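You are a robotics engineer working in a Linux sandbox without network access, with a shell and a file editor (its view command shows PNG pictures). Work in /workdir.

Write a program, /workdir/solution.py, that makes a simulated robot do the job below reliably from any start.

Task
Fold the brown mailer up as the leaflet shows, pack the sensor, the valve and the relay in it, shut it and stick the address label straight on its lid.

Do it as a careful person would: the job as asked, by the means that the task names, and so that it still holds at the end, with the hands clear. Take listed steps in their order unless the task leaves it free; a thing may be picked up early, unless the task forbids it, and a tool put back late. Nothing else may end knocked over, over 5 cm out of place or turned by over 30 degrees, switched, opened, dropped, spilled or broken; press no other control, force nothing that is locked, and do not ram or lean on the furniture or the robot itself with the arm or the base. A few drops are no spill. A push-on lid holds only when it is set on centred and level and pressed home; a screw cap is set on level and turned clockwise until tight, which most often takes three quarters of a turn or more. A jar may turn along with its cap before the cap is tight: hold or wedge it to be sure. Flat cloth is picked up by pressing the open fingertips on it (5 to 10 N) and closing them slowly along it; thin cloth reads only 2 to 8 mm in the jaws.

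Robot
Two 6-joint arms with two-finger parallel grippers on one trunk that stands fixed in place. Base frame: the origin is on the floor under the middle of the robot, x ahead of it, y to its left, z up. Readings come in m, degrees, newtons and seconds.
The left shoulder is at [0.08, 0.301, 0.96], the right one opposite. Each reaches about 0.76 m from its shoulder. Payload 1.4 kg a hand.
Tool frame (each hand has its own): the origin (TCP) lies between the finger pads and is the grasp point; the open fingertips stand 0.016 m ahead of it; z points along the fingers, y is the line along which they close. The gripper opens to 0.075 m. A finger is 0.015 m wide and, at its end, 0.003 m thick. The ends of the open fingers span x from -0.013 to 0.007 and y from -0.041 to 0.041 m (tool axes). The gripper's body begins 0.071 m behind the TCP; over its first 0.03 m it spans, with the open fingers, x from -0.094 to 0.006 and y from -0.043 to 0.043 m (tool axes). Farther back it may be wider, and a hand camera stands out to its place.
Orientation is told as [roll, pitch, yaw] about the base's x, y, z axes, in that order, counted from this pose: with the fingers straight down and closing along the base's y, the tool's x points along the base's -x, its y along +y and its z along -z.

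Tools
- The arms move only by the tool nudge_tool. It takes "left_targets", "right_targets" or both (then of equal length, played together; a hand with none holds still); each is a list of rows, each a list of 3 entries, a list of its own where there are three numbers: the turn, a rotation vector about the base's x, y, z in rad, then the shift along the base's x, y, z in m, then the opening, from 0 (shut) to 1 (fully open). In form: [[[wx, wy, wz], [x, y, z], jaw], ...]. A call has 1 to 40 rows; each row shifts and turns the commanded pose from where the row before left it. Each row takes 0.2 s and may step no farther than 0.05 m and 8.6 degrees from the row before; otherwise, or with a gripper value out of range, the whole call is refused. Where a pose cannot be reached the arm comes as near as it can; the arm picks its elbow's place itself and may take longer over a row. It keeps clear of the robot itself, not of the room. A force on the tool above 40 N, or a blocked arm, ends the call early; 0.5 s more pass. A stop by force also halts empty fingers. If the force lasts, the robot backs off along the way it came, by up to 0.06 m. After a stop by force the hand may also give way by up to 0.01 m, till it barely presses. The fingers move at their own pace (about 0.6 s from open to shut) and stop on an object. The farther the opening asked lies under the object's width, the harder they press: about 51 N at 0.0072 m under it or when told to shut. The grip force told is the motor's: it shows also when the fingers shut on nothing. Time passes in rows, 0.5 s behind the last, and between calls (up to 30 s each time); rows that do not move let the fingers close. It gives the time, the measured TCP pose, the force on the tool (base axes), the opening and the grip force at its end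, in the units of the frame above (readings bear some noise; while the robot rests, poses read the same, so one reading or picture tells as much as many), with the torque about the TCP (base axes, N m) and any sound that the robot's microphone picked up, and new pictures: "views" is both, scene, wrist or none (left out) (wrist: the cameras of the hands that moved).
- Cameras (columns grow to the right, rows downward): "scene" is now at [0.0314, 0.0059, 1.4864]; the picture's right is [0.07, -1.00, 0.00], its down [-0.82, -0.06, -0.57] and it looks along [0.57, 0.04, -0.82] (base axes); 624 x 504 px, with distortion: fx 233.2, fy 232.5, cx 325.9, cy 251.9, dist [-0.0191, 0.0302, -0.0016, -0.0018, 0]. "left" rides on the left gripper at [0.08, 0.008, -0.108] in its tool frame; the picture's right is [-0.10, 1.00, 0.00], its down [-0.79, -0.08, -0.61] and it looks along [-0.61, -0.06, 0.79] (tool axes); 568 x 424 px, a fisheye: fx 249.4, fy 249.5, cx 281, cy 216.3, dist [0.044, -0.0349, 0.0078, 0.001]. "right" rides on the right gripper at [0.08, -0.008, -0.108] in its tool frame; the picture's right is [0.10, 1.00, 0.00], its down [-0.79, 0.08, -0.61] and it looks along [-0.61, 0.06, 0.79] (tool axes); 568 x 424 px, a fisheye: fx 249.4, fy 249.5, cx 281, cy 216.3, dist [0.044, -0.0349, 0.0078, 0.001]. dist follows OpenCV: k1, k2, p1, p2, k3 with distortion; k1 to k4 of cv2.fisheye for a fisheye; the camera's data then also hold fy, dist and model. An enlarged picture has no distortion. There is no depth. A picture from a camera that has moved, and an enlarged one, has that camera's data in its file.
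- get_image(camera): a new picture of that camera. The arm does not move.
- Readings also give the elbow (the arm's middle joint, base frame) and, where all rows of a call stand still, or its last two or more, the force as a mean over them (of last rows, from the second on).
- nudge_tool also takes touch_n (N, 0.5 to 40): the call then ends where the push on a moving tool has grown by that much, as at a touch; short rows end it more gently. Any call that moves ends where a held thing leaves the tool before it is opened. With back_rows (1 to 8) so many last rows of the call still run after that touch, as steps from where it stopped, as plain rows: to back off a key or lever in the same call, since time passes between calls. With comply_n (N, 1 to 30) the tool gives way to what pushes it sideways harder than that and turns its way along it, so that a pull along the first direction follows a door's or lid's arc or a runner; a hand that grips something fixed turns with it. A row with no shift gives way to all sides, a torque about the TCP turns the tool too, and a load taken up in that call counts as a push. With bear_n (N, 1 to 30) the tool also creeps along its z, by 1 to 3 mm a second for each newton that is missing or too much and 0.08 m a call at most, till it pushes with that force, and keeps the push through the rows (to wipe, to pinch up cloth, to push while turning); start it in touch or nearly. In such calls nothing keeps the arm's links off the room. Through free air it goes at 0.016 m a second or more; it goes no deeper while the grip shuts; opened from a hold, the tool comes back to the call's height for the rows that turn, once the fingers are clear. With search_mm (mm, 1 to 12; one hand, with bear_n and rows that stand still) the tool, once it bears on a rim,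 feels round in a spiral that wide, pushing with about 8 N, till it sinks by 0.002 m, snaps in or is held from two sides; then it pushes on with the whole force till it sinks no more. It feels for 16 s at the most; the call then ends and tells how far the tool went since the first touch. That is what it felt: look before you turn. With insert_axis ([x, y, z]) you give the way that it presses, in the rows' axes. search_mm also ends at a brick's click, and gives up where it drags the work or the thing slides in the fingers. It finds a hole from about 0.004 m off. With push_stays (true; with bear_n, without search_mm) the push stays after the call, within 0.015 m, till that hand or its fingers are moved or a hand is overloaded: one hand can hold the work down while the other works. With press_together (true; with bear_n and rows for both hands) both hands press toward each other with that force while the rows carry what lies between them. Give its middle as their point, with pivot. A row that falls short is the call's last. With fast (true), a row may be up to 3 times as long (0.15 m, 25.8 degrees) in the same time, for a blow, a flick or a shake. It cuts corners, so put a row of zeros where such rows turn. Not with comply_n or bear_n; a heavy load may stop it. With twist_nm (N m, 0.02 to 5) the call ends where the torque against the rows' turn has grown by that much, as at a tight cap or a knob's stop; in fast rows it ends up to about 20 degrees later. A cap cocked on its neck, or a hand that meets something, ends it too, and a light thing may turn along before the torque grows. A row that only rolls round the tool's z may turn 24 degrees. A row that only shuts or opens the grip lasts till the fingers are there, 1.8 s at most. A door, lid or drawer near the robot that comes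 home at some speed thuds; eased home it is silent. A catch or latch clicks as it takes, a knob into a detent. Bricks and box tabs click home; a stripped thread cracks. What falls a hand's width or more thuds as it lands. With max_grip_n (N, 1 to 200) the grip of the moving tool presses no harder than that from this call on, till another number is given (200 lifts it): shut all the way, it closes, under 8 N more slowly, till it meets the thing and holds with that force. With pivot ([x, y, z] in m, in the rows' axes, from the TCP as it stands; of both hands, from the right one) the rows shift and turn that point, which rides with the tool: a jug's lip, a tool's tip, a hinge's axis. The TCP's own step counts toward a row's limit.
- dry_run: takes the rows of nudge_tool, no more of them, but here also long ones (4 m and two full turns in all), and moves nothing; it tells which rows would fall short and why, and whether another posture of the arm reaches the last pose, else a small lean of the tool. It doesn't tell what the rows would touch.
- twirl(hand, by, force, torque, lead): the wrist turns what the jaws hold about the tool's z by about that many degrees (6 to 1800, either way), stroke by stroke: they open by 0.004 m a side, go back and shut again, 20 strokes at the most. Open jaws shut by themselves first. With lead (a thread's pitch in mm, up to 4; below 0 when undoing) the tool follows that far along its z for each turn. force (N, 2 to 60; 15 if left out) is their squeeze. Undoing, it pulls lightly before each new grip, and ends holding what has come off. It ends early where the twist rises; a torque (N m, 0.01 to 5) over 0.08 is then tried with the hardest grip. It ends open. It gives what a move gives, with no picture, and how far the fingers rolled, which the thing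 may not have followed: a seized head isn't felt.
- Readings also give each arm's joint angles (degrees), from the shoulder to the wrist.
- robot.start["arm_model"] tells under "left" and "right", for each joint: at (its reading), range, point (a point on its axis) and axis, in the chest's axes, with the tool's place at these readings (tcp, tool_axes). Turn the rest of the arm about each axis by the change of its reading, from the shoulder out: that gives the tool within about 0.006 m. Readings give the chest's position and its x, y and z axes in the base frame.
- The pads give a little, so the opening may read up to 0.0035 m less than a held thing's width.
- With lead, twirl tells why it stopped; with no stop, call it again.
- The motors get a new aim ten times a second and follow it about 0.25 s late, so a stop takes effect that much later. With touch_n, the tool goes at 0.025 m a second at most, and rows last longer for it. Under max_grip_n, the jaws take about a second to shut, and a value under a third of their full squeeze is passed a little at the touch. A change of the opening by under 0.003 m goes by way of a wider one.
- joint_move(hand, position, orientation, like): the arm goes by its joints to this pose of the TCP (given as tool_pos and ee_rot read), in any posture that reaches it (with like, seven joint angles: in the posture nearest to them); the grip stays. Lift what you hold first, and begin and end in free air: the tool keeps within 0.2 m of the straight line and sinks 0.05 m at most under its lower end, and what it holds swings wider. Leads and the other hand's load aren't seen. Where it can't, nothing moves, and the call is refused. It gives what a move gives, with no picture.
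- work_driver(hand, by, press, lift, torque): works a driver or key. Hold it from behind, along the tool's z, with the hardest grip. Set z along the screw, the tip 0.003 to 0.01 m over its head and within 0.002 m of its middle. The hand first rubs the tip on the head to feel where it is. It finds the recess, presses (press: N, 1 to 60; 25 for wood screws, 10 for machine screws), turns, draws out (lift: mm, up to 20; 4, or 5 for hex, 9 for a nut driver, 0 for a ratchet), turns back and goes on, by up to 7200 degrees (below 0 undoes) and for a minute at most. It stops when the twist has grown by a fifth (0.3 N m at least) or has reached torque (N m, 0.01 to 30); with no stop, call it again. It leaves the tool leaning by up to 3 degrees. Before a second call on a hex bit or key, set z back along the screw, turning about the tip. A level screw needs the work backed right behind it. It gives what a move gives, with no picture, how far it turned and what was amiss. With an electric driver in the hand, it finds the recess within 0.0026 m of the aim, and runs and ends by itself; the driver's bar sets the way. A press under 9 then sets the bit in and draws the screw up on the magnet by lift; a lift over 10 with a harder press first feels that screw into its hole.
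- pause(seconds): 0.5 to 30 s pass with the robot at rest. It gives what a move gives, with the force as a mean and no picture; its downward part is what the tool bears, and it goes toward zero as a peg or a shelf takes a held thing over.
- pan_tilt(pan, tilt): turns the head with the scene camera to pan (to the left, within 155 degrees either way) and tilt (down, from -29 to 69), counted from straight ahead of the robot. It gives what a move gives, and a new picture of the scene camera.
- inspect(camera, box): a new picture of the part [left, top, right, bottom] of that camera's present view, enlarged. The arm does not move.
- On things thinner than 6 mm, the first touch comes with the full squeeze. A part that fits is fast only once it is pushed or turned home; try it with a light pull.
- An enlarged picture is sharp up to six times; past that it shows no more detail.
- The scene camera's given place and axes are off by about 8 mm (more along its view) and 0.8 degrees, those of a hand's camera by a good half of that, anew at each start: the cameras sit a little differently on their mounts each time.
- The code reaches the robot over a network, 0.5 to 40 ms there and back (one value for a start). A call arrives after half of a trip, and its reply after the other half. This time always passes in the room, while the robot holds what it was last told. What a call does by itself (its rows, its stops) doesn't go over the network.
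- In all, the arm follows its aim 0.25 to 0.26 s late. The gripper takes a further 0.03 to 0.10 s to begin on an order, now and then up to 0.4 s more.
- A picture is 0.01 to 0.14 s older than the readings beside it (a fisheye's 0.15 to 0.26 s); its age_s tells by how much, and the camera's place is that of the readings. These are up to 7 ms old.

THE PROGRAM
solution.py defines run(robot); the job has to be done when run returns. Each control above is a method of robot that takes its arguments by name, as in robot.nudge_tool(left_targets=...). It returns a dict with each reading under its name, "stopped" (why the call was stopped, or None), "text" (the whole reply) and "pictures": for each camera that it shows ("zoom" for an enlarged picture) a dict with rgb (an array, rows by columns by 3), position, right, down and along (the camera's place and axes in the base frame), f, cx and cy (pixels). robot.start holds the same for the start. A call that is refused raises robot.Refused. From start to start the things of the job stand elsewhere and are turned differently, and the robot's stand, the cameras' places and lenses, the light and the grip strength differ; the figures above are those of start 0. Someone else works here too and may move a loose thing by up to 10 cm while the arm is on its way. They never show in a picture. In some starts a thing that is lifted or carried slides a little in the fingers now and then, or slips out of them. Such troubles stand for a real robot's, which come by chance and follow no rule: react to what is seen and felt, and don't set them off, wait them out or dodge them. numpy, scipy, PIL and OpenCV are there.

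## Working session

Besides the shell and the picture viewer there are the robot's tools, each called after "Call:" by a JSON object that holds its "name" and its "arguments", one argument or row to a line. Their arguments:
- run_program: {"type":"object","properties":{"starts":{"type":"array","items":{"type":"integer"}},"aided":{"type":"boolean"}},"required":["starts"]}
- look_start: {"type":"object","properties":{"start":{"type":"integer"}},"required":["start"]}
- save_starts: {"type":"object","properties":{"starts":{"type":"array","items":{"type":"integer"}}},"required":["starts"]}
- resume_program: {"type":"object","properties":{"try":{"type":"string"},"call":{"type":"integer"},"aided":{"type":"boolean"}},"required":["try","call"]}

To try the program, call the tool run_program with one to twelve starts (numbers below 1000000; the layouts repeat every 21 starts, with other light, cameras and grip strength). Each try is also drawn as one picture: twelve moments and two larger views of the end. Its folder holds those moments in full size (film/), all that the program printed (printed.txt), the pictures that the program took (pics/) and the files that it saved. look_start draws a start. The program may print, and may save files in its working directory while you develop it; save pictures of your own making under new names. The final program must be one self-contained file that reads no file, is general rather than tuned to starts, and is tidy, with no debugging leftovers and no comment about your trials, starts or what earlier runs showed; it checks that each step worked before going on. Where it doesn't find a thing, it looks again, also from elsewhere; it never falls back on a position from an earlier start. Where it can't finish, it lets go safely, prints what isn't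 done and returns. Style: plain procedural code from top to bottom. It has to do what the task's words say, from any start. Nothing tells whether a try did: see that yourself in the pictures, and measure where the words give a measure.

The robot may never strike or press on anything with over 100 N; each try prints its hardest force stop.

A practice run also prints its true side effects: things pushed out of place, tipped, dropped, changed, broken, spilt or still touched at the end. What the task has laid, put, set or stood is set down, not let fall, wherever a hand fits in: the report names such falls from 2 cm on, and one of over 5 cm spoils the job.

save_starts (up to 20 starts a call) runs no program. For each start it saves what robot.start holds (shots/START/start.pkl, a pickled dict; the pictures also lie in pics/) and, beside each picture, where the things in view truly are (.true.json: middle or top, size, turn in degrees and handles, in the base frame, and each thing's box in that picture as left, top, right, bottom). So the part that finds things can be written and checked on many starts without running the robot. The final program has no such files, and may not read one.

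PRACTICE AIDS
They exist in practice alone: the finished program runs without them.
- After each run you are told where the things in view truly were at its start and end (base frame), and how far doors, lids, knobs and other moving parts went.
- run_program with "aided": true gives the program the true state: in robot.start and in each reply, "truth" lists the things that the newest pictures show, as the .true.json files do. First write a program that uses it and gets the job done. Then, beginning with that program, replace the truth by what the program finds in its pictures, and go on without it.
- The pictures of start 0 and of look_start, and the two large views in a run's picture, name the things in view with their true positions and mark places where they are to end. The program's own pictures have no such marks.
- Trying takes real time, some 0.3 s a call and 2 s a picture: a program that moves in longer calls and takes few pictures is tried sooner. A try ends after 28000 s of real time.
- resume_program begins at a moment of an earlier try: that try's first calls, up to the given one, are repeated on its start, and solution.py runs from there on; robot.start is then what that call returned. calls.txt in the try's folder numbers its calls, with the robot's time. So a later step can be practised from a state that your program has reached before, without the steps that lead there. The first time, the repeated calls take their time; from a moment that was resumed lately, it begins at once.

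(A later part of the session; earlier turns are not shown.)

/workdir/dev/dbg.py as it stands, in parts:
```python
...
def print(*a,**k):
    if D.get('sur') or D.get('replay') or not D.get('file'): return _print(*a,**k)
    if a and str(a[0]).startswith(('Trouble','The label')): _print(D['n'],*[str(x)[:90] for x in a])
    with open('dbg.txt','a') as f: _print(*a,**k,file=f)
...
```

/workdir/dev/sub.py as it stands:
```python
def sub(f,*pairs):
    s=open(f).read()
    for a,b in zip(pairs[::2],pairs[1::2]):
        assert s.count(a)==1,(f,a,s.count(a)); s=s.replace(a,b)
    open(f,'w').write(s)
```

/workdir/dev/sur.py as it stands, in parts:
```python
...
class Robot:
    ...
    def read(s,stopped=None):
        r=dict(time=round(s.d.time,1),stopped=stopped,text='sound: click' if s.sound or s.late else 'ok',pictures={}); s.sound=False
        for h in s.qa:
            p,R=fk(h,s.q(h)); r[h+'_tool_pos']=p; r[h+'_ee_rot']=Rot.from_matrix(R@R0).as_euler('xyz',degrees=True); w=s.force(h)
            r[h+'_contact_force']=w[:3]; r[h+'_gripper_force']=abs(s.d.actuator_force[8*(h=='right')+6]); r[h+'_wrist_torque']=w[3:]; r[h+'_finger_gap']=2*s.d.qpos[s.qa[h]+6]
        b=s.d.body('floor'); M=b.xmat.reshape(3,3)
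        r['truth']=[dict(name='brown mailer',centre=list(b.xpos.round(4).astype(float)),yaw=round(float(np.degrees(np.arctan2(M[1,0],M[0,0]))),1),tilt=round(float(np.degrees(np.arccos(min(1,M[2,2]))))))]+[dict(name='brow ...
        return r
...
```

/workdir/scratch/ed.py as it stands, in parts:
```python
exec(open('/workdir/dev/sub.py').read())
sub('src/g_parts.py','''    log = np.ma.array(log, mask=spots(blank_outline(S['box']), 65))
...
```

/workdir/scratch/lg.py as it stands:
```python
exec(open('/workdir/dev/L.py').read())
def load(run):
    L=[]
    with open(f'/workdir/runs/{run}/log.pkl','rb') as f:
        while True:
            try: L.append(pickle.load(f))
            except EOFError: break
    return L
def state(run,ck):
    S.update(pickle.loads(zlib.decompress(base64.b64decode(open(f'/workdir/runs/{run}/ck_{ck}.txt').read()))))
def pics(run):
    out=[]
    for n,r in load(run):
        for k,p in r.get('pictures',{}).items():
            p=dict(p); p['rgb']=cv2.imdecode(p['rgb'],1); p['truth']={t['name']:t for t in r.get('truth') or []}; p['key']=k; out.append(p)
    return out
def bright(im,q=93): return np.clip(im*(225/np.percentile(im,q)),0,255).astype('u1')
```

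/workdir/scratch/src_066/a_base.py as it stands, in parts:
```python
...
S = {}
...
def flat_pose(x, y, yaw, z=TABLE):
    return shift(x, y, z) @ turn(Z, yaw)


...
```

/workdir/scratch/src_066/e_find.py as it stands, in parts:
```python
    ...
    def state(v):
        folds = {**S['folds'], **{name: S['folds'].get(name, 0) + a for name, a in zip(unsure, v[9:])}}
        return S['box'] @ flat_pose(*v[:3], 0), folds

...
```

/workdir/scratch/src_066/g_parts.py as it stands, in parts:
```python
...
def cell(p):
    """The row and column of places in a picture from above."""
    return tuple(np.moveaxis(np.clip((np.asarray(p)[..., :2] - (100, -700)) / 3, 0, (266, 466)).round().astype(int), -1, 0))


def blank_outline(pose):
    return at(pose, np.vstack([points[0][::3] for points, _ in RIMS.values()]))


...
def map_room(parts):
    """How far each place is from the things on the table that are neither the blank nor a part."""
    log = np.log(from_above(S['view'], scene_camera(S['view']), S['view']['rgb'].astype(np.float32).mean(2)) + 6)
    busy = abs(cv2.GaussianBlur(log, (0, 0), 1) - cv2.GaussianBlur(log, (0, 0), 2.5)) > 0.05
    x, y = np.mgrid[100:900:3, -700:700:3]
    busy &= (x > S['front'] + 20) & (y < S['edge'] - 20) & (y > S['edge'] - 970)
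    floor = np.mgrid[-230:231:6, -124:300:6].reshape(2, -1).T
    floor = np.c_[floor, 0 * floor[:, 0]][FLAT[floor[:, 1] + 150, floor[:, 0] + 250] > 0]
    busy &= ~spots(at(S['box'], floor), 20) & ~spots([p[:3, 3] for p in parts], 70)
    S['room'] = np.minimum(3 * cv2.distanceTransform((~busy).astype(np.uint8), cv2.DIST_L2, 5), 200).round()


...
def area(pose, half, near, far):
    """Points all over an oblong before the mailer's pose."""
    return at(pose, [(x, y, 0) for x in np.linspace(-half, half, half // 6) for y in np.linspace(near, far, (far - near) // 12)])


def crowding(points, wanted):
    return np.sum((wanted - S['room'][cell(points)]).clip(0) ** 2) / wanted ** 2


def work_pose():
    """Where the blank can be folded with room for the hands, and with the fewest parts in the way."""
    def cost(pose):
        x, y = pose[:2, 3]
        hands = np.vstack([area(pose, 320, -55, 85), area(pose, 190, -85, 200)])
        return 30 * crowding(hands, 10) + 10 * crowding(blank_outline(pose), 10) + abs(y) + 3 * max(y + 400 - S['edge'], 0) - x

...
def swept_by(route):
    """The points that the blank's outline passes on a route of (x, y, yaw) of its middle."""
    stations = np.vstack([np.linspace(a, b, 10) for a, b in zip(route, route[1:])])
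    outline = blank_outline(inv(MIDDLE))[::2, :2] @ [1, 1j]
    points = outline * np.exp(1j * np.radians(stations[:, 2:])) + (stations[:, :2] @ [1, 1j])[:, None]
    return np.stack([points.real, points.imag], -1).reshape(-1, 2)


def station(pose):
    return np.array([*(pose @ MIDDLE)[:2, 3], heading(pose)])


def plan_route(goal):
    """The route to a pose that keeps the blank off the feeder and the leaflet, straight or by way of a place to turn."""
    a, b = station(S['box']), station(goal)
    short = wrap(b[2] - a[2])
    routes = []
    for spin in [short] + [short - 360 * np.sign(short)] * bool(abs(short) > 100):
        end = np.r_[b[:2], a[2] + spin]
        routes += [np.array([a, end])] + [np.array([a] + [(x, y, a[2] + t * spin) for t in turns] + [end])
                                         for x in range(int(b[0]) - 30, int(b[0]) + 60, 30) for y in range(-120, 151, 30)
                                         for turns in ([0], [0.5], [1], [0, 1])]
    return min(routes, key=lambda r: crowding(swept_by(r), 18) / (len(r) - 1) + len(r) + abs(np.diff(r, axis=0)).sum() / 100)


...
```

View /workdir/scratch/m.png

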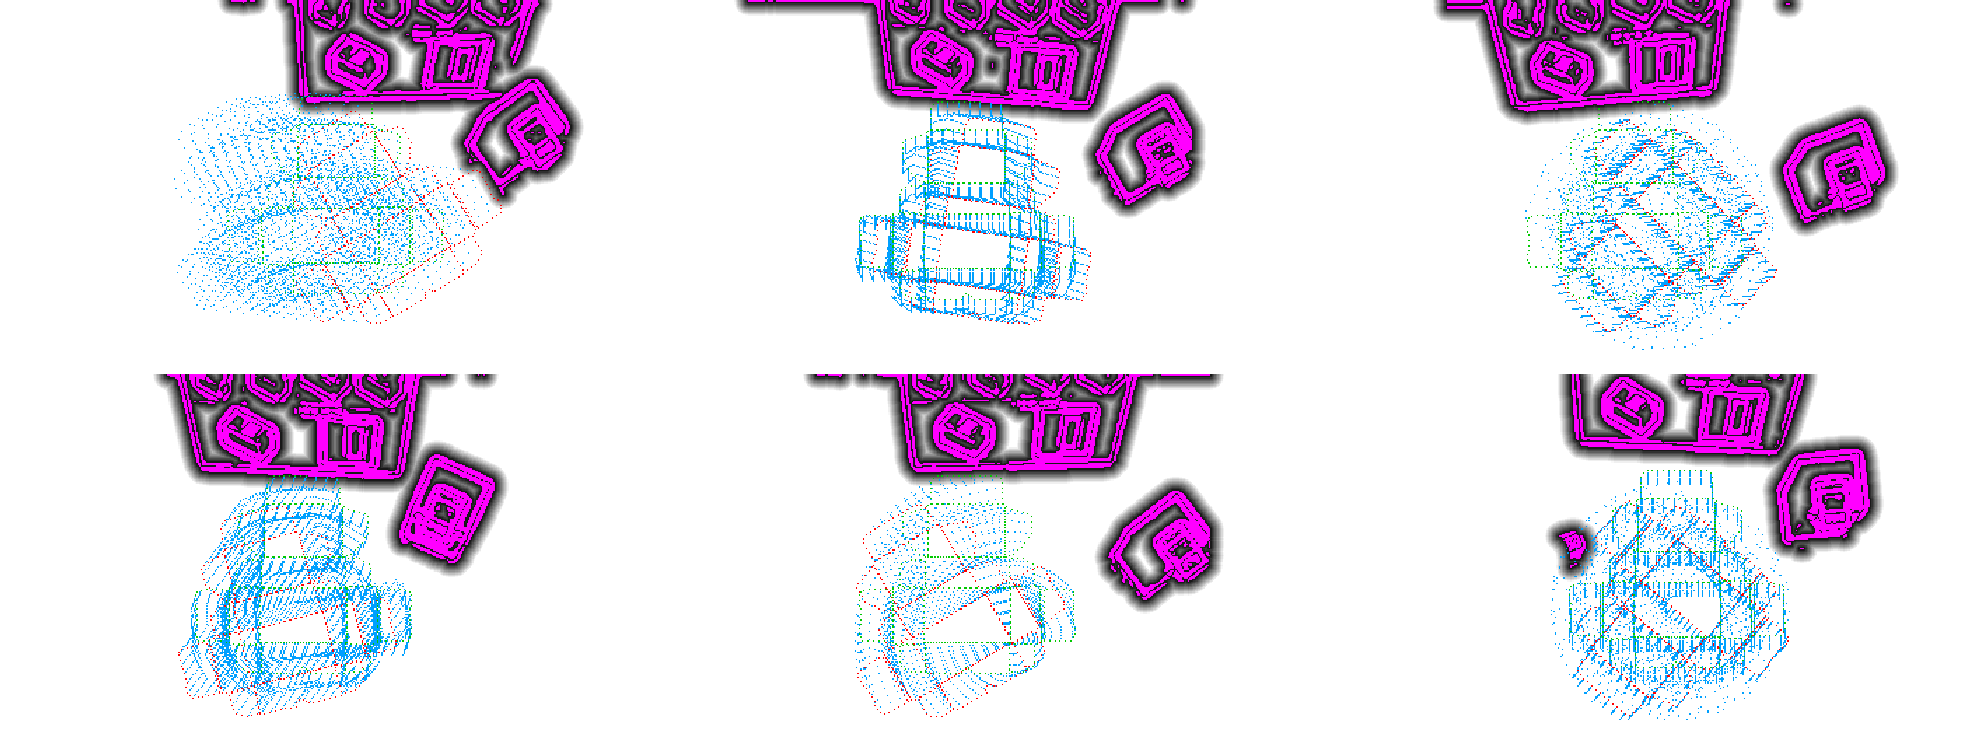

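```bash
cd /workdir && cat dev/sub.py && cat > scratch/e.py <<'E'
exec(open('/workdir/dev/sub.py').read())
sub('g_parts',"""    return np.sum((wanted - S['room'][cell(points)]).clip(0) ** 2) / wanted ** 2""","""    return np.sum((wanted - S['room'][cell(points)]).clip(0) ** 2, -1) / wanted ** 2""",
"""    \"\"\"The points that the blank's outline passes on a route of (x, y, yaw) of its middle.\"\"\"""","""    \"\"\"The blank's outline at the stations of a route of (x, y, yaw) of its middle.\"\"\"""",
"""    return np.stack([points.real, points.imag], -1).reshape(-1, 2)""","""    return np.stack([points.real, points.imag], -1)""",
"""    a, b = station(S['box']), station(goal)
""","""    def cost(route):
        swept = swept_by(route)
        left = max(swept[..., 1].max() + 150 - S['edge'], 0)
        return 5 * crowding(swept, 18).max() + left / 10 + len(route) + abs(np.diff(route, axis=0)).sum() / 100

    a, b = station(S['box']), station(goal)
""",
"""    return min(routes, key=lambda r: crowding(swept_by(r), 18) / (len(r) - 1) + len(r) + abs(np.diff(r, axis=0)).sum() / 100)""","""    return min(routes, key=cost)""")
E
python3 scratch/e.py; python3 dev/routes.py
```

```text
def sub(f,*pairs):
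    s=open(f).read()
    for a,b in zip(pairs[::2],pairs[1::2]):
        assert s.count(a)==1,(f,a,s.count(a)); s=s.replace(a,b)
    open(f,'w').write(s)
064_start0 OK edge 584 front 247 [[438, 106, -54], [418, 80, -90]] minroom 17.0 start 17.0 n<6 0 []
066_start0 OK edge 584 front 253 [[437, 105, -54], [418, 80, -90]] minroom 17.0 start 17.0 n<6 0 [('v', [523.0, 380.0])]
066_start1 OK edge 518 front 256 [[452, 11, -80], [430, 0, -90]] minroom 16.0 start 16.0 n<6 0 []
065_start2 OK edge 569 front 259 [[393, 69, -106], [430, 130, -90]] minroom 36.0 start 66.0 n<6 0 [('v', [583.0, 335.0]), ('r', [505.0, 392.0]), ('s', [607.0, 419.0])]
066_start2 OK edge 569 front 259 [[394, 69, -106], [430, 130, -90]] minroom 38.0 start 67.0 n<6 0 [('v', [583.0, 335.0]), ('r', [505.0, 392.0]), ('s', [607.0, 419.0])]
064_start3 OK edge 425 front 247 [[516, -9, 40], [430, 0, 270]] minroom 19.0 start 17.0 n<6 0 [('v', [595.0, 368.0]), ('r', [439.0, 368.0])]
065_start3 OK edge 422 front 244 [[516, -9, 40], [430, 0, 270]] minroom 17.0 start 17.0 n<6 0 [('v', [595.0, 365.0]), ('r', [436.0, 365.0])]
065_start4 OK edge 425 front 253 [[473, -94, -82], [430, 0, -90]] minroom 17.0 start 17.0 n<6 0 [('v', [520.0, 329.0]), ('r', [538.0, 245.0]), ('s', [424.0, 365.0])]
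066_start4 OK edge 425 front 250 [[473, -95, -82], [430, 0, -90]] minroom 17.0 start 17.0 n<6 0 [('v', [520.0, 329.0]), ('r', [538.0, 245.0]), ('s', [424.0, 365.0])]
064_start5 OK edge 374 front 196 [[403, -137, -58], [388, -120, -58], [388, -120, -90], [418, -30, -90]] minroom 0.0 start 17.0 n<6 7 [('r', [604.0, 317.0]), ('s', [415.0, 317.0])]
066_start5 NO ROOM edge 374 front 202 [[403, -137, -58], [430, 120, -58], [430, -20, -90]] minroom 0.0 start 15.0 n<6 17 []
064_start6 OK edge 419 front 247 [[414, -101, 50], [400, -90, 50], [400, -90, -90], [430, -90, -90]] minroom 0.0 start 26.0 n<6 6 [('v', [520.0, 329.0]), ('s', [475.0, 251.0])]
065_start6 OK edge 419 front 247 [[415, -102, 50], [430, 0, -90]] minroom 45.0 start 76.0 n<6 0 [('v', [520.0, 329.0]), ('r', [589.0, 263.0]), ('s', [421.0, 359.0])]
064_start7 OK edge 521 front 208 [[377, -7, -98], [388, 30, -98], [388, 30, -90], [418, 40, -90]] minroom 0.0 start 37.0 n<6 4 [('s', [520.0, 278.0])]
066_start7 OK edge 518 front 208 [[377, -7, -98], [388, 30, -98], [388, 30, -90], [418, 30, -90]] minroom 0.0 start 38.0 n<6 7 [('s', [526.0, 281.0])]
065_start8 OK edge 419 front 295 [[486, -58, -68], [430, 0, -90]] minroom 31.0 start 31.0 n<6 0 [('r', [514.0, 338.0]), ('s', [616.0, 359.0])]
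066_start9 OK edge 368 front 253 [[415, -32, -96], [430, -30, -90]] minroom 48.0 start 63.0 n<6 0 [('v', [523.0, 311.0]), ('r', [541.0, 227.0]), ('s', [628.0, 308.0])]
064_start10 OK edge 521 front 358 [[474, 20, 143], [471, 0, 270]] minroom 64.0 start 123.0 n<6 0 [('v', [496.0, 344.0])]
065_start10 OK edge 521 front 358 [[473, 20, 143], [471, 0, 270]] minroom 64.0 start 123.0 n<6 0 [('v', [496.0, 344.0])]
066_start11 OK edge 422 front 244 [[400, -5, -88], [430, 0, -90]] minroom 51.0 start 78.0 n<6 0 [('v', [520.0, 329.0]), ('r', [538.0, 245.0])]
064_start12 OK edge 422 front 247 [[467, -56, -121], [430, 0, -90]] minroom 21.0 start 24.0 n<6 0 [('v', [511.0, 332.0]), ('s', [412.0, 362.0])]
065_start13 OK edge 422 front 307 [[475, -110, -73], [430, 0, -90]] minroom 32.0 start 30.0 n<6 0 [('v', [520.0, 329.0]), ('s', [607.0, 281.0])]
066_start13 OK edge 422 front 307 [[475, -109, -73], [430, 0, -90]] minroom 32.0 start 31.0 n<6 0 [('v', [520.0, 329.0]), ('s', [607.0, 281.0])]
064_start14 OK edge 422 front 202 [[421, -83, 44], [418, -60, 44], [418, 0, 270]] minroom 0.0 start 39.0 n<6 5 [('v', [520.0, 329.0]), ('r', [424.0, 365.0])]
065_start15 OK edge 374 front 292 [[441, -143, -68], [430, -30, -90]] minroom 52.0 start 52.0 n<6 0 [('s', [520.0, 317.0])]
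066_start15 OK edge 374 front 292 [[441, -142, -68], [430, -30, -90]] minroom 50.0 start 50.0 n<6 0 [('s', [520.0, 317.0])]
065_start16 OK edge 530 front 205 [[345, 92, -76], [388, 60, -76], [388, 60, -90], [418, 50, -90]] minroom 0.0 start 69.0 n<6 8 [('r', [562.0, 299.0])]
066_start17 OK edge 371 front 289 [[461, -168, -93], [430, -30, -90]] minroom 44.0 start 39.0 n<6 0 [('v', [520.0, 314.0]), ('s', [625.0, 311.0])]
065_start18 OK edge 479 front 205 [[360, 59, -60], [418, 30, -90]] minroom 9.0 start 72.0 n<6 0 [('v', [535.0, 395.0])]
065_start19 OK edge 371 front 295 [[494, -156, -89], [430, -30, -90]] minroom 18.0 start 18.0 n<6 0 [('v', [442.0, 314.0]), ('s', [640.0, 314.0])]
066_start19 OK edge 371 front 292 [[494, -156, -89], [430, -30, -90]] minroom 18.0 start 18.0 n<6 0 [('v', [442.0, 314.0]), ('s', [637.0, 314.0])]Traceback (most recent call last):
  File "/workdir/scratch/e.py", line 2, in <module>
    sub('g_parts',"""    return np.sum((wanted - S['room'][cell(points)]).clip(0) ** 2) / wanted ** 2""","""    return np.sum((wanted - S['room'][cell(points)]).clip(0) ** 2, -1) / wanted ** 2""",
    ~~~^^^^^^^^^^^^^^^^^^^^^^^^^^^^^^^^^^^^^^^^^^^^^^^^^^^^^^^^^^^^^^^^^^^^^^^^^^^^^^^^^^^^^^^^^^^^^^^^^^^^^^^^^^^^^^^^^^^^^^^^^^^^^^^^^^^^^^^^^^^^^^^^^^^^^^^^^^^^^^^^^^^^^^^^^^^^^^^^^^^^^^^^^^^^^
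    """    \"\"\"The points that the blank's outline passes on a route of (x, y, yaw) of its middle.\"\"\"""","""    \"\"\"The blank's outline at the stations of a route of (x, y, yaw) of its middle.\"\"\"""",
    ^^^^^^^^^^^^^^^^^^^^^^^^^^^^^^^^^^^^^^^^^^^^^^^^^^^^^^^^^^^^^^^^^^^^^^^^^^^^^^^^^^^^^^^^^^^^^^^^^^^^^^^^^^^^^^^^^^^^^^^^^^^^^^^^^^^^^^^^^^^^^^^^^^^^^^^^^^^^^^^^^^^^^^^^^^^^^^^^^^^^^^^^^^^^^^^^^^^^^^^^^^^^^
    ...<8 lines>...
    """,
    ^^^^
    """    return min(routes, key=lambda r: crowding(swept_by(r), 18) / (len(r) - 1) + len(r) + abs(np.diff(r, axis=0)).sum() / 100)""","""    return min(routes, key=cost)""")
    ^^^^^^^^^^^^^^^^^^^^^^^^^^^^^^^^^^^^^^^^^^^^^^^^^^^^^^^^^^^^^^^^^^^^^^^^^^^^^^^^^^^^^^^^^^^^^^^^^^^^^^^^^^^^^^^^^^^^^^^^^^^^^^^^^^^^^^^^^^^^^^^^^^^^^^^^^^^^^^^^^^^^^^^^^^^
  File "<string>", line 2, in sub
FileNotFoundError: [Errno 2] No such file or directory: 'g_parts'
```

```bash
cd /workdir && sed -i "s#sub('g_parts'#sub('src/g_parts.py'#" scratch/e.py && python3 scratch/e.py; python3 dev/routes.py | cut -c1-170
```

```text
064_start0 OK edge 584 front 247 [[438, 106, -54], [418, 80, -90]] minroom 17.0 start 17.0 n<6 0 []
066_start0 OK edge 584 front 253 [[437, 105, -54], [418, 80, -90]] minroom 17.0 start 17.0 n<6 0 [('v', [523.0, 380.0])]
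066_start1 OK edge 518 front 256 [[452, 11, -80], [430, 0, -90]] minroom 16.0 start 16.0 n<6 0 []
065_start2 OK edge 569 front 259 [[393, 69, -106], [430, 130, -90]] minroom 36.0 start 66.0 n<6 0 [('v', [583.0, 335.0]), ('r', [505.0, 392.0]), ('s', [607.0, 419.0])]
066_start2 OK edge 569 front 259 [[394, 69, -106], [430, 130, -90]] minroom 38.0 start 67.0 n<6 0 [('v', [583.0, 335.0]), ('r', [505.0, 392.0]), ('s', [607.0, 419.0])]
064_start3 OK edge 425 front 247 [[516, -9, 40], [430, 0, 270]] minroom 19.0 start 17.0 n<6 0 [('v', [595.0, 368.0]), ('r', [439.0, 368.0])]
065_start3 OK edge 422 front 244 [[516, -9, 40], [430, 0, 270]] minroom 17.0 start 17.0 n<6 0 [('v', [595.0, 365.0]), ('r', [436.0, 365.0])]
065_start4 OK edge 425 front 253 [[473, -94, -82], [430, 0, -90]] minroom 17.0 start 17.0 n<6 0 [('v', [520.0, 329.0]), ('r', [538.0, 245.0]), ('s', [424.0, 365.0])]
066_start4 OK edge 425 front 250 [[473, -95, -82], [430, 0, -90]] minroom 17.0 start 17.0 n<6 0 [('v', [520.0, 329.0]), ('r', [538.0, 245.0]), ('s', [424.0, 365.0])]
064_start5 OK edge 374 front 196 [[403, -137, -58], [418, -30, -90]] minroom 0.0 start 17.0 n<6 13 [('r', [604.0, 317.0]), ('s', [415.0, 317.0])]
066_start5 OK edge 374 front 202 [[403, -137, -58], [460, -90, -58], [430, -20, -90]] minroom 0.0 start 15.0 n<6 61 [('r', [604.0, 317.0]), ('s', [598.0, 230.0])]
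064_start6 OK edge 419 front 247 [[414, -101, 50], [430, -90, -90]] minroom 0.0 start 26.0 n<6 8 [('v', [520.0, 329.0]), ('s', [475.0, 251.0])]
065_start6 OK edge 419 front 247 [[415, -102, 50], [430, 0, -90]] minroom 45.0 start 76.0 n<6 0 [('v', [520.0, 329.0]), ('r', [589.0, 263.0]), ('s', [421.0, 359.0])]
064_start7 OK edge 521 front 208 [[377, -7, -98], [418, 40, -90]] minroom 0.0 start 37.0 n<6 3 [('s', [520.0, 278.0])]
066_start7 OK edge 518 front 208 [[377, -7, -98], [418, 30, -90]] minroom 0.0 start 38.0 n<6 5 [('s', [526.0, 281.0])]
065_start8 OK edge 419 front 295 [[486, -58, -68], [430, 0, -90]] minroom 31.0 start 31.0 n<6 0 [('r', [514.0, 338.0]), ('s', [616.0, 359.0])]
066_start9 OK edge 368 front 253 [[415, -32, -96], [430, -30, -90]] minroom 48.0 start 63.0 n<6 0 [('v', [523.0, 311.0]), ('r', [541.0, 227.0]), ('s', [628.0, 308.0])]
064_start10 OK edge 521 front 358 [[474, 20, 143], [471, 0, 270]] minroom 64.0 start 123.0 n<6 0 [('v', [496.0, 344.0])]
065_start10 OK edge 521 front 358 [[473, 20, 143], [471, 0, 270]] minroom 64.0 start 123.0 n<6 0 [('v', [496.0, 344.0])]
066_start11 OK edge 422 front 244 [[400, -5, -88], [430, 0, -90]] minroom 51.0 start 78.0 n<6 0 [('v', [520.0, 329.0]), ('r', [538.0, 245.0])]
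064_start12 OK edge 422 front 247 [[467, -56, -121], [430, 0, -90]] minroom 21.0 start 24.0 n<6 0 [('v', [511.0, 332.0]), ('s', [412.0, 362.0])]
065_start13 OK edge 422 front 307 [[475, -110, -73], [430, 0, -90]] minroom 32.0 start 30.0 n<6 0 [('v', [520.0, 329.0]), ('s', [607.0, 281.0])]
066_start13 OK edge 422 front 307 [[475, -109, -73], [430, 0, -90]] minroom 32.0 start 31.0 n<6 0 [('v', [520.0, 329.0]), ('s', [607.0, 281.0])]
064_start14 OK edge 422 front 202 [[421, -83, 44], [418, 0, -90]] minroom 0.0 start 39.0 n<6 11 [('v', [520.0, 329.0]), ('r', [424.0, 365.0])]
065_start15 OK edge 374 front 292 [[441, -143, -68], [430, -30, -90]] minroom 52.0 start 52.0 n<6 0 [('s', [520.0, 317.0])]
066_start15 OK edge 374 front 292 [[441, -142, -68], [430, -30, -90]] minroom 50.0 start 50.0 n<6 0 [('s', [520.0, 317.0])]
065_start16 OK edge 530 front 205 [[345, 92, -76], [418, 50, -90]] minroom 0.0 start 69.0 n<6 6 [('r', [559.0, 296.0])]
066_start17 OK edge 371 front 289 [[461, -168, -93], [430, -30, -90]] minroom 44.0 start 39.0 n<6 0 [('v', [520.0, 314.0]), ('s', [625.0, 311.0])]
065_start18 OK edge 479 front 205 [[360, 59, -60], [418, 30, -90]] minroom 9.0 start 72.0 n<6 0 [('v', [535.0, 395.0])]
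065_start19 OK edge 371 front 295 [[494, -156, -89], [430, -30, -90]] minroom 18.0 start 18.0 n<6 0 [('v', [442.0, 314.0]), ('s', [640.0, 314.0])]
066_start19 OK edge 371 front 292 [[494, -156, -89], [430, -30, -90]] minroom 18.0 start 18.0 n<6 0 [('v', [442.0, 314.0]), ('s', [637.0, 314.0])]
```

```bash
cd /workdir && cat > scratch/t.py <<'E'
__name__='x'; exec(open('/workdir/dev/routes.py').read())
for run in ['066_start5','064_start5','064_start14']:
    S.clear(); state(run,'01')
    goal=work_pose(); route=plan_route(goal)
    print(goal[:2,3],route,crowding(swept_by(route),18))
    print('straight',crowding(swept_by(route[[0,-1]]),18))
    print('stops', [(x,y,round(30*crowding(np.vstack([area(flat_pose(x,y,-90), 320, -55, 85), area(flat_pose(x,y,-90), 190, -85, 200)]),10)),round(10*crowding(blank_outline(flat_pose(x,y,-90)),10))) for x in (383,389,395) for y in (-30,-20,-10,0)])
E
python3 scratch/t.py
```

```text
[395. -20.] [[ 403.05 -136.58  -58.26]
 [ 460.    -90.    -58.26]
 [ 430.    -20.    -90.  ]] [0.01 0.12 0.64 1.66 2.59 3.34 4.2  3.87 3.98 5.24 5.24 4.03 3.35 3.76 3.37 3.39 3.94 4.76 5.21 5.24]
straight [0.01 0.   0.19 0.78 1.94 2.97 4.23 6.18 6.42 5.24]
stops [(383, -30, 0, 76), (383, -20, 0, 69), (383, -10, 0, 74), (383, 0, 0, 70), (389, -30, 0, 135), (389, -20, 0, 125), (389, -10, 0, 115), (389, 0, 0, 105), (395, -30, 0, 92), (395, -20, 0, 76), (395, -10, 0, 70), (395, 0, 0, 66)]
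[383. -30.] [[ 403.44 -137.39  -58.33]
 [ 418.    -30.    -90.  ]] [0.01 0.   0.11 0.36 0.77 1.36 2.13 2.5  3.35 4.72]
straight [0.01 0.   0.11 0.36 0.77 1.36 2.13 2.5  3.35 4.72]
stops [(383, -30, 0, 64), (383, -20, 0, 64), (383, -10, 0, 64), (383, 0, 0, 59), (389, -30, 0, 130), (389, -20, 0, 125), (389, -10, 0, 115), (389, 0, 0, 105), (395, -30, 0, 92), (395, -20, 0, 76), (395, -10, 0, 77), (395, 0, 0, 73)]
[383.   0.] [[421.34 -83.2   44.32]
 [418.     0.   -90.  ]] [0.   0.   0.   0.   0.   0.   0.   1.71 4.26 5.16]
straight [0.   0.   0.   0.   0.   0.   0.   1.71 4.26 5.16]
stops [(383, -30, 67, 56), (383, -20, 35, 66), (383, -10, 1, 74), (383, 0, 0, 83), (389, -30, 114, 115), (389, -20, 45, 122), (389, -10, 5, 129), (389, 0, 0, 135), (395, -30, 140, 121), (395, -20, 64, 124), (395, -10, 5, 125), (395, 0, 0, 120)]
```

```bash
cd /workdir && cat > scratch/e.py <<'E'
exec(open('/workdir/dev/sub.py').read())
sub('src/g_parts.py',"""    S['room'] = np.minimum(""","""    busy |= np.maximum.accumulate(busy & (x > S['front'] + 460))
    S['room'] = np.minimum(""")
sub('dev/routes.py',"""    goal=work_pose();""","""    x,y=np.mgrid[100:900:3,-700:700:3]; busy=S['room']==0; busy|=np.maximum.accumulate(busy&(x>S['front']+460)); S['room']=np.minimum(3*cv2.distanceTransform((~busy).astype(np.uint8),cv2.DIST_L2,5),200).round()
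    goal=work_pose();""")
E
python3 scratch/e.py; python3 dev/routes.py | cut -c1-170
```

```text
064_start0 OK edge 584 front 247 [[438, 106, -54], [418, 80, -90]] minroom 17.0 start 17.0 n<6 0 []
066_start0 OK edge 584 front 253 [[437, 105, -54], [418, 80, -90]] minroom 17.0 start 17.0 n<6 0 [('v', [523.0, 380.0])]
066_start1 OK edge 518 front 256 [[452, 11, -80], [430, 0, -90]] minroom 16.0 start 16.0 n<6 0 []
065_start2 OK edge 569 front 259 [[393, 69, -106], [430, 130, -90]] minroom 36.0 start 66.0 n<6 0 [('v', [583.0, 335.0]), ('r', [505.0, 392.0]), ('s', [607.0, 419.0])]
066_start2 OK edge 569 front 259 [[394, 69, -106], [430, 130, -90]] minroom 38.0 start 67.0 n<6 0 [('v', [583.0, 335.0]), ('r', [505.0, 392.0]), ('s', [607.0, 419.0])]
064_start3 OK edge 425 front 247 [[516, -9, 40], [430, 0, 270]] minroom 19.0 start 17.0 n<6 0 [('v', [595.0, 368.0]), ('r', [439.0, 368.0])]
065_start3 OK edge 422 front 244 [[516, -9, 40], [430, 0, 270]] minroom 17.0 start 17.0 n<6 0 [('v', [595.0, 365.0]), ('r', [436.0, 365.0])]
065_start4 OK edge 425 front 253 [[473, -94, -82], [430, 0, -90]] minroom 17.0 start 17.0 n<6 0 [('v', [520.0, 329.0]), ('r', [538.0, 245.0]), ('s', [424.0, 365.0])]
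066_start4 OK edge 425 front 250 [[473, -95, -82], [430, 0, -90]] minroom 17.0 start 17.0 n<6 0 [('v', [520.0, 329.0]), ('r', [538.0, 245.0]), ('s', [424.0, 365.0])]
064_start5 OK edge 374 front 196 [[403, -137, -58], [418, -30, -90]] minroom 0.0 start 17.0 n<6 13 [('r', [604.0, 317.0]), ('s', [415.0, 317.0])]
066_start5 OK edge 374 front 202 [[403, -137, -58], [418, -30, -90]] minroom 0.0 start 15.0 n<6 14 [('r', [604.0, 317.0]), ('s', [415.0, 317.0])]
064_start6 OK edge 419 front 247 [[414, -101, 50], [430, -90, -90]] minroom 0.0 start 26.0 n<6 8 [('v', [520.0, 329.0]), ('s', [475.0, 251.0])]
065_start6 OK edge 419 front 247 [[415, -102, 50], [430, 0, -90]] minroom 45.0 start 76.0 n<6 0 [('v', [520.0, 329.0]), ('r', [589.0, 263.0]), ('s', [421.0, 359.0])]
064_start7 OK edge 521 front 208 [[377, -7, -98], [418, 40, -90]] minroom 0.0 start 37.0 n<6 3 [('s', [520.0, 278.0])]
066_start7 OK edge 518 front 208 [[377, -7, -98], [418, 30, -90]] minroom 0.0 start 38.0 n<6 5 [('s', [526.0, 281.0])]
065_start8 OK edge 419 front 295 [[486, -58, -68], [430, 0, -90]] minroom 31.0 start 31.0 n<6 0 [('r', [514.0, 338.0]), ('s', [616.0, 359.0])]
066_start9 OK edge 368 front 253 [[415, -32, -96], [430, -30, -90]] minroom 48.0 start 63.0 n<6 0 [('v', [523.0, 311.0]), ('r', [541.0, 227.0]), ('s', [628.0, 308.0])]
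064_start10 OK edge 521 front 358 [[474, 20, 143], [471, 0, 270]] minroom 64.0 start 123.0 n<6 0 [('v', [496.0, 344.0])]
065_start10 OK edge 521 front 358 [[473, 20, 143], [471, 0, 270]] minroom 64.0 start 123.0 n<6 0 [('v', [496.0, 344.0])]
066_start11 OK edge 422 front 244 [[400, -5, -88], [430, 0, -90]] minroom 51.0 start 78.0 n<6 0 [('v', [520.0, 329.0]), ('r', [538.0, 245.0])]
064_start12 OK edge 422 front 247 [[467, -56, -121], [430, 0, -90]] minroom 21.0 start 24.0 n<6 0 [('v', [511.0, 332.0]), ('s', [412.0, 362.0])]
065_start13 OK edge 422 front 307 [[475, -110, -73], [430, 0, -90]] minroom 32.0 start 30.0 n<6 0 [('v', [520.0, 329.0]), ('s', [607.0, 281.0])]
066_start13 OK edge 422 front 307 [[475, -109, -73], [430, 0, -90]] minroom 32.0 start 31.0 n<6 0 [('v', [520.0, 329.0]), ('s', [607.0, 281.0])]
064_start14 OK edge 422 front 202 [[421, -83, 44], [418, 0, -90]] minroom 0.0 start 39.0 n<6 11 [('v', [520.0, 329.0]), ('r', [424.0, 365.0])]
065_start15 OK edge 374 front 292 [[441, -143, -68], [430, -30, -90]] minroom 52.0 start 52.0 n<6 0 [('s', [520.0, 317.0])]
066_start15 OK edge 374 front 292 [[441, -142, -68], [430, -30, -90]] minroom 50.0 start 50.0 n<6 0 [('s', [520.0, 317.0])]
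065_start16 OK edge 530 front 205 [[345, 92, -76], [418, 50, -90]] minroom 0.0 start 69.0 n<6 6 [('r', [559.0, 296.0])]
066_start17 OK edge 371 front 289 [[461, -168, -93], [430, -30, -90]] minroom 44.0 start 39.0 n<6 0 [('v', [520.0, 314.0]), ('s', [625.0, 311.0])]
065_start18 OK edge 479 front 205 [[360, 59, -60], [418, 30, -90]] minroom 9.0 start 72.0 n<6 0 [('v', [535.0, 395.0])]
065_start19 OK edge 371 front 295 [[494, -156, -89], [430, -30, -90]] minroom 18.0 start 18.0 n<6 0 [('v', [442.0, 314.0]), ('s', [640.0, 314.0])]
066_start19 OK edge 371 front 292 [[494, -156, -89], [430, -30, -90]] minroom 18.0 start 18.0 n<6 0 [('v', [442.0, 314.0]), ('s', [637.0, 314.0])]
```

```bash
cd /workdir && cat src/f_fold.py
```

```text
# ---------------------------------------------------------------- creasing the flat blank

OTHER = {'left': 'right', 'right': 'left'}
LETTER = {'left': 'L', 'right': 'R'}


def park():
    travel(**{h: [parked(h)] for h in SIDE})


def check(moved=8, **unsure):
    """Parks the hands and looks at the mailer; the keywords tell by how much its folds may differ from what was meant."""
    park()
    return look(moved=moved, unsure=unsure)


def fold(name):
    return S['folds'].get(name, 0)


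def lift(height=70, **jaws):
    """Takes the load off the named hands, sets their jaws, and raises them."""
    ways = {h: shifted(S[h]['way'], force=np.zeros(3)) for h in jaws}
    move(**{h: [w] + [{**w, 'jaw': jaws[h]}] * (3 if abs(jaws[h] - S[h]['jaw']) > 3 else 0) + [shifted(w, height * Z)]
            for h, w in ways.items()})


def stretch(h, x, y):
    """How far the fingers have to slant ahead, as a tangent, for the hand to reach down to a place on the mailer."""
    return np.clip((np.linalg.norm(at(S['box'], [x, y, 0])[:2] - [60, 300 * SIDE[h]]) - 490) / 170, 0, 0.6)


def crease(h, hinge, out, closing, length, force, slant):
    """A flap that hand h folds: a point of its hinge, the way to its free edge, the force that it takes there,
    and how the fingers slant along the hinge."""
    return dict(h=h, hinge=np.array([*hinge, CARD / 2]), out=out, closing=closing, length=length, force=force, slant=slant)


def on_flap(c, angle, inset=0, push=0, turning=0, drop=0, lean=4.5, jaw=OPEN):
    """The way that puts the outer finger's pad under a flap at an angle, pushing toward its hinge and round it."""
    out = c['out']
    along, normal = out * cos(angle) + Z * sin(angle), Z * cos(angle) - out * sin(angle)
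    place = c['hinge'] + (c['length'] - inset) * along - CARD / 2 * normal - drop * Z
    slant = c['slant'] * (1 + 0.75 * np.clip((angle - 10) / 50, 0, 1))
    sign = out @ c['closing']
    return aim(place, -out * sin(lean) - Z * cos(lean) + slant, sign * (out * cos(lean) - Z * sin(lean)),
               [min(5, 30 * np.linalg.norm(slant)), sign * jaw / 2, 16], turning * normal - push * along, jaw=jaw)


def pin(h, x, y, lean, ahead=0, force=16):
    """The way of shut fingers that hold the card down."""
    return aim([x, y, CARD + 1], [SIDE[h] * sin(lean), ahead, -cos(lean)], -X, force=-force * Z, jaw=0)


def idle(w, up=0, **more):
    """The same way without its force, and higher."""
    return shifted(w, up * Z, np.zeros(3), **more)


def pinned(h, hold, ways, step=8):
    """Moves hand h, while the other one holds the card down and leans against its push."""
    leaning = [{**hold, 'force': hold['force'] + w['force'] * [-0.7, -0.7, 0]} for w in ways]
    move(step=step, **{h: ways, OTHER[h]: leaning})


def set_down(h, w, hold, jaw=0, height=80):
    """Brings hand h close over its way w, and the other one to its hold, which it comes to with that opening."""
    g = OTHER[h]
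    travel(**{h: [idle(w, height, jaw=w['jaw']), idle(w, 25)], g: [idle(hold, height, jaw=jaw), idle(hold, 30)]})
    before = S['box']
    look(h)
    w, hold = ({**v, 'pose': S['box'] @ inv(before) @ v['pose']} for v in (w, hold))
    move(step=6, **{h: [idle(w, 8)], g: [idle(hold)] + [idle(hold, jaw=0)] * (3 if jaw else 0) + [hold]})
    settle(h, close=1.2)
    return hold


def catch_edge(c, hold, top, push):
    """Lifts a flat flap by the friction of one pad on its edge, far enough for it to stay off the table."""
    h, force = c['h'], c['force']
    for attempt in range(4):
        start = on_flap(c, 0, -6)
        pinned(h, hold, [start, shifted(start, force=-5 * Z), on_flap(c, 0, -6, 1, -3), on_flap(c, 0, 0, 3, -3),
                         on_flap(c, 0, 0, push, -5)], 4)
        debug('in', miss(h))
        rise = np.degrees(np.array([0, 4.5, 14, 28]) / c['length'])
        for angle, share in zip(rise, (-0.55, 0.17, 0.45, 0.72)):
            pinned(h, hold, [on_flap(c, angle, 0, push, share * force)], 5)
        pinned(h, hold, [on_flap(c, (rise[-1] + top) / 2, 0, push, force), on_flap(c, top, 0, push, force)], 7)
        caught = -miss(h) @ c['out'] < 22
        debug('catch', caught, miss(h))
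        pinned(h, hold, [on_flap(c, top), on_flap(c, 0.7 * top, -6), on_flap(c, 0.3 * top, -10)], 12)
        if caught:
            return
    raise Failed('the edge of a flap slips off the finger')


def swept(c, angle, effort=1, jaw=24):
    """The way of the finger that takes a flap round: under its edge at first, then on its outer face."""
    t = np.clip((angle - 45) / 40, 0, 1)
    drop = min(12, c['length'] * sin(min(angle, 90)) - 1.5) * (1 - t)
    return on_flap(c, angle, 13 * t, effort * (3.5 - 2.8 * t), effort * c['force'] * (1 + 0.15 * t), drop, 18,
                   OPEN + t * (jaw - OPEN))


def sweep(c, rest, top):
    """The ways that take a flap from where it rests to an angle."""
    under = swept(c, rest, 0)
    ways = [shifted(under, 10 * c['out'], jaw=under['jaw']), shifted(under, force=-2.5 * c['out'])]
    ways += [swept(c, a) for a in np.linspace(rest + 12, min(top, 168), int((top - rest) / 13))]
    return ways + [on_flap(c, 172, 10, -0.5 * c['force'], 4 + 2.5 * c['force'], 0, 18, 24)] * (top == 180)


def let_go(c, top, bottom):
    return [swept(c, a, 0) for a in range(top, bottom - 1, -15)]


def crease_back_ear(h):
    s = SIDE[h]
    ear = crease(h, (-90 * s, 85), -s * X, -X, 54, 2.6, 0.7 * stretch(h, -50 * s, 85) * Y)
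    rest = fold('back_ear' + LETTER[h])
    hold = set_down(h, on_flap(ear, 0, -6) if rest < 13 else sweep(ear, rest, 180)[0],
                    pin(OTHER[h], 38 * s, 85, 17, max(0.45, stretch(OTHER[h], 35 * s, 90)), 14))
    if rest < 13:
        catch_edge(ear, hold, 45, 7)
    pinned(h, hold, sweep(ear, max(rest, 12), 180), 9)
    pinned(h, hold, let_go(ear, 160, 70), 14)
    lift(**{h: S[h]['jaw'], OTHER[h]: 0})
    S['folds']['back_ear' + LETTER[h]] = 90


def wall_frame(wall, angle):
    """The mailer's axes, turned along with the front or the back wall."""
    t = 1 if wall == 'back' else -1
    return S['box'] @ turn(t * X, angle, np.array([0, 59 * t, CARD / 2]))


def start_front_crease():
    """Pins the front wall and tilts the rest of the blank up by an ear: the wall then stays off the table."""
    grasp, hold = aim([-90, 85, 25], stretch('left', -75, 95) * Y - Z, -X), pin('right', 35, -73, 12)
    travel(left=[idle(grasp, 70, jaw=40)], right=[idle(hold, 90, jaw=0), idle(hold, 20)])
    move(step=10, left=[grasp], right=[idle(hold), hold])
    move(rest=2, left=[{**grasp, 'jaw': 0}])
    debug('pinch', gap('left'), miss('left'))
    require(gap('left') > 0.8, 'the fingers have missed the ear')

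    def tilted(angle, force):
        T = wall_frame('front', -angle) @ inv(S['box'])
        return {**grasp, 'pose': T @ grasp['pose'], 'force': T[:3, 2] * force}

    move(step=12, left=[tilted(a, min(3.2, a / 4)) for a in (12, 24, 38)])
    debug('tilted', miss('left'))
    move(step=15, left=[tilted(24, 0), tilted(12, 0), tilted(6, 0), tilted(0, -1)],
         right=[shifted(hold, force=-8 * Z), idle(hold), idle(hold, 10), idle(hold, 25)])
    lift(left=40, right=0)
    S['folds']['front'] = 12


def crease_front():
    wall = crease('left', (-38, -59), -Y, Y, 65, 4.5, 0.4 * X)
    rest = fold('front')
    hold = set_down('left', sweep(wall, rest, 180)[0], pin('right', 15, -18, 50))
    if rest < 35:
        pinned('left', hold, sweep(wall, rest, 90) + let_go(wall, 80, 35))
    far = pin('right', 22, 30, 50)
    move(step=10, right=[idle(hold), idle(hold, 15), idle(far, 15), idle(far), far])
    ways = sweep(wall, max(rest, 40), 180)
    pinned('left', far, ways)
    debug('178', miss('left'))
    if miss('left')[1] < -5:
        S['left']['trim'][:3] -= 0.7 * (miss('left')[1] + 3) * S['box'][:3, 1]
        pinned('left', far, ways[-3:])
        debug('178b', miss('left'))
        S['left']['trim'] = np.zeros(6)
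    pinned('left', far, let_go(wall, 165, 60), 12)
    lift(left=S['left']['jaw'], right=0)
    S['folds'].update(front=86, front_earL=-39, front_earR=-39)


def crease_front_ear(h):
    """Pushes a front ear round till it lies on the wall, which the other hand holds."""
    s = SIDE[h]

    def behind(angle, force):
        along, normal = -s * X * cos(angle) + Y * sin(angle), s * X * sin(angle) + Y * cos(angle)
        return aim([-90 * s, -60, 38] + 35 * along - 7 * normal, [0.3 * s, 0.02, -1] + 0.3 * normal, -X, force=force * normal, jaw=0)

    rest = int(fold('front_ear' + LETTER[h]))
    hold = aim([55 * s, -61, 40], [-0.45 * s, 0, -1], -s * Y, force=-12 * Z, jaw=0)
    hold = set_down(h, behind(rest - 30, 0), hold, jaw=40)
    pinned(h, hold, [behind(rest - 30, 0), behind(rest, 1)] + [behind(a, 3) for a in range(rest + 20, 165, 15)] + [behind(175, 6)], 9)
    debug('ear', miss(h))
    pinned(h, hold, [behind(a, 0) for a in range(160, 59, -20)], 14)
    lift(**{h: 0, OTHER[h]: 30})
    S['folds']['front_ear' + LETTER[h]] = 90


# ---------------------------------------------------------------- rolling the side walls

def rolling(h, angle, effort=1):
    """The way of the finger that takes a side flap up (to 90) and its inner wall over and down (to 270).

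    The other finger comes down behind the outer wall.
    """
    out = -SIDE[h] * X

    def toward(a):
        return out * cos(a) + Z * sin(a)

    rise, over = min(angle, 90), max(angle - 90, 0)
    place = (93 * out + CARD / 2 * Z + 65.5 * toward(rise) + 6.5 * toward(rise + over / 2) + 44 * toward(angle)
             - np.interp(angle, [18, 35, 55], [14, 8, 2.5]) * toward(angle + 90) + 22 * Y)
    lean = np.interp(angle, [55, 90, 150, 180, 225, 245], [50, 32, 30, 22, 6, -6])
    jaw = np.interp(angle, [85, 135, 180, 200, 225, 250, 270], [0, 60, 58, 50, 40, 24, 12])
    force = (np.interp(angle, [85, 105, 200, 240], [2, 4.5, 4.5, 2]) * toward(angle + 90)
             - np.interp(angle, [30, 90, 130, 170], [0.5, 2, 1, 0]) * toward(angle))
    force = force if angle < 190 else force * Z
    return aim(place, -out * sin(lean) - Z * cos(lean) + np.interp(angle, [20, 70], [0.4, 0.9]) * Y,
               SIDE[h] * (out * cos(lean) - Z * sin(lean)),
               [0, -SIDE[h] * (jaw / 2 + np.interp(angle, [150, 210], [2.5, 0])), 16], effort * force, jaw=jaw)


def crease_side(h):
    """Gets a pad under a side flap while the other hand lifts the mailer by its front wall, and creases the flap.

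    Returns the way of that other hand, which still holds the wall.
    """
    s, g = SIDE[h], OTHER[h]

    def under(angle, force):
        along, normal = -s * X * cos(angle) + Z * sin(angle), s * X * sin(angle) + Z * cos(angle)
        lean, jaw = np.interp(angle, [40, 90], [50, 30]), np.interp(angle, [45, 85], [OPEN, 45])
        return aim([-93 * s, -15, 0] + 131 * along, [s * sin(lean), np.interp(angle, [15, 60], [0.15, 0.5]), -cos(lean)], -X,
                   [0, s * jaw / 2, -8], force * (normal - 0.25 * along), jaw=jaw)

    beside = shifted(under(14, 0), -34 * s * X, jaw=OPEN)
    hold = set_down(h, beside, aim([42 * s, -61, 38], [-0.7 * s, 0, -1], -s * Y, force=-2 * Z, jaw=0), jaw=36)
    move(step=14, **{h: [beside, under(14, 0)], g: [idle(hold, 56)] * 2})
    hold = shifted(hold, force=-14 * Z)
    move(step=10, **{h: [under(14, 0.5), under(14, 1.2), under(14, 1.4)], g: [idle(hold, 25), idle(hold), hold]})
    debug('down')
    pinned(h, hold, [under(a, 2) for a in range(22, 93, 10)], 12)
    debug('up', miss(h))
    pinned(h, hold, [under(a, 0) for a in (80, 60, 45, 30)] + [shifted(under(30, 0), [-75 * s, 0, 20])], 20)
    S['folds']['outer' + LETTER[h]] = 42
    return hold


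def on_back_ear(h, angle, lean, force=(0, 0, 0)):
    """The way that pinches a back ear while its wall stands at an angle."""
    place = at(inv(S['box']) @ wall_frame('back', angle), [-90 * SIDE[h], 100, 27])
    return aim(place, [0, sin(lean), -cos(lean)], -X, force=force, jaw=0)


def raise_back(h):
    """Stands the back wall up by its ear, in several goes, and returns the way that holds it so."""
    g = OTHER[h]
    hold = pin(g, 35 * SIDE[h], -12, 18, 0.5)
    rest = fold('back')
    travel(**{h: [idle(on_back_ear(h, rest, 12), 80, jaw=36)], g: [idle(hold, 150, jaw=0), idle(hold, 40)]})
    move(step=12, **{g: [idle(hold), shifted(hold, force=-8 * Z)]})
    for _ in range(8):
        lean = next(a for a in range(-2, 40, 2) if margin(h, idle(on_back_ear(h, rest, a), 15)['pose']) > 3)
        grasp = on_back_ear(h, rest, lean)
        move(step=14, **{h: [idle(grasp, 12, jaw=36), idle(grasp)]})
        settle(h, close=2, tries=2)
        move(rest=2, **{h: [grasp]})
        require(gap(h) > 0.8, 'the fingers have missed the ear')
        S[h]['trim'] = np.zeros(6)
        spin = min(56 - lean, 87 - rest)
        ways = [on_back_ear(h, rest + a, lean + a, -6 * Z) for a in np.linspace(0, spin, 6)]
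        move(step=11, **{h: ways})
        rep(h, 'raised')
        S['folds']['back'] = rest + spin
        look(moved=4, unsure={'back': 5}, needed=False)
        lean += spin
        if lean + 87 - S['folds']['back'] < 58:
            break
        move(step=15, **{h: [idle(w) for w in ways[-2:1:-1]] + [idle(ways[2], jaw=36)] * 2})
        rest = 0.56 * S['folds']['back'] - 11
    lift(140, **{g: 0})
    travel(**{g: [parked(g)]})
    for least in (85, 85, 83.5):
        lean = min(lean + 87 - S['folds']['back'], 62)
        S['folds']['back'] = 87
        held = on_back_ear(h, 87, lean, -9 * Z)
        move(step=8, **{h: [held]})
        look(moved=4, unsure={'back': 4})
        if least < S['folds']['back'] < 177 - least:
            return held
    raise Failed('the back wall does not stand up')


def roll_side(h, hold):
    """Stands a creased side flap up, turns its inner wall over and down, and squeezes it till the tabs click."""
    beside = shifted(rolling(h, 28, 0), -25 * SIDE[h] * X, jaw=0)
    travel(**{h: [shifted(beside, [-20 * SIDE[h], 0, 90], jaw=0), beside]})
    pinned(h, hold, [rolling(h, 28, 0)] + [rolling(h, a, np.clip((a - 40) / 45, 0.1, 1)) for a in range(36, 91, 9)], 12)
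    debug('up', miss(h))
    pinned(h, hold, [rolling(h, a) for a in range(105, 181, 15)], 10)
    debug('level', miss(h))
    pinned(h, hold, [rolling(h, a) for a in range(195, 241, 15)], 8)
    debug('down', miss(h), gap(h)); peek('down')
    pinned(h, hold, [rolling(h, a) for a in (250, 260, 270)], 6)
    seat_tabs(h)
    lift(90, **{h: 36})
    lift(90, **{OTHER[h]: 36})
    S['folds'].update({name + LETTER[h]: 90 for name in ('outer', 'top', 'inner')})


def seat_tabs(h):
    """Squeezes a rolled wall, then slides down it till the palm presses its tabs home."""
    def astride(z, inward, force=0, jaw=0):
        w = aim([-89.5 * SIDE[h], 25, z], [-SIDE[h] * sin(inward), 1, -cos(inward)],
                [-cos(inward), 0, SIDE[h] * sin(inward)], force=-force * Z, jaw=jaw)
        return {**w, 'point': np.array([7, 0, -55.0])}

    for inward in (4, 10, 10):
        if inward > 4:
            move(step=10, **{h: [astride(22, inward, jaw=28)] * 2})
        move(step=6, rest=4, **{h: [astride(26, inward)]})
        rep(h, 'squeezed'); debug('')
        if gap(h) < 11:
            move(step=6, rest=1, options=dict(max_grip_n=8), **{h: [astride(26, -2)]})
            move(step=6, rest=2, **{h: [astride(14, -2, 8), astride(14, -2, 20)]})
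            rep(h, 'pressed'); debug('')
        move(step=10, options=dict(max_grip_n=200), **{h: [astride(20, -2, jaw=gap(h) + 4)]})
        if S['clicks'] > 1:
            return


def press_side(h):
    """Presses a rolled wall down from above."""
    top = aim([-87.5 * SIDE[h], -5, 69], 0.35 * Y - Z, SIDE[h] * Y, jaw=0)
    above = shifted(top, [-30 * SIDE[h], -30, 70], jaw=0)
    travel(**{h: [above, shifted(top, 12 * Z)]})
    settle(h, close=1)
    move(step=6, rest=2, **{h: [shifted(top, force=-3 * Z), shifted(top, force=-20 * Z)]})
    move(step=15, **{h: [idle(top), idle(top, 15), above]})
```

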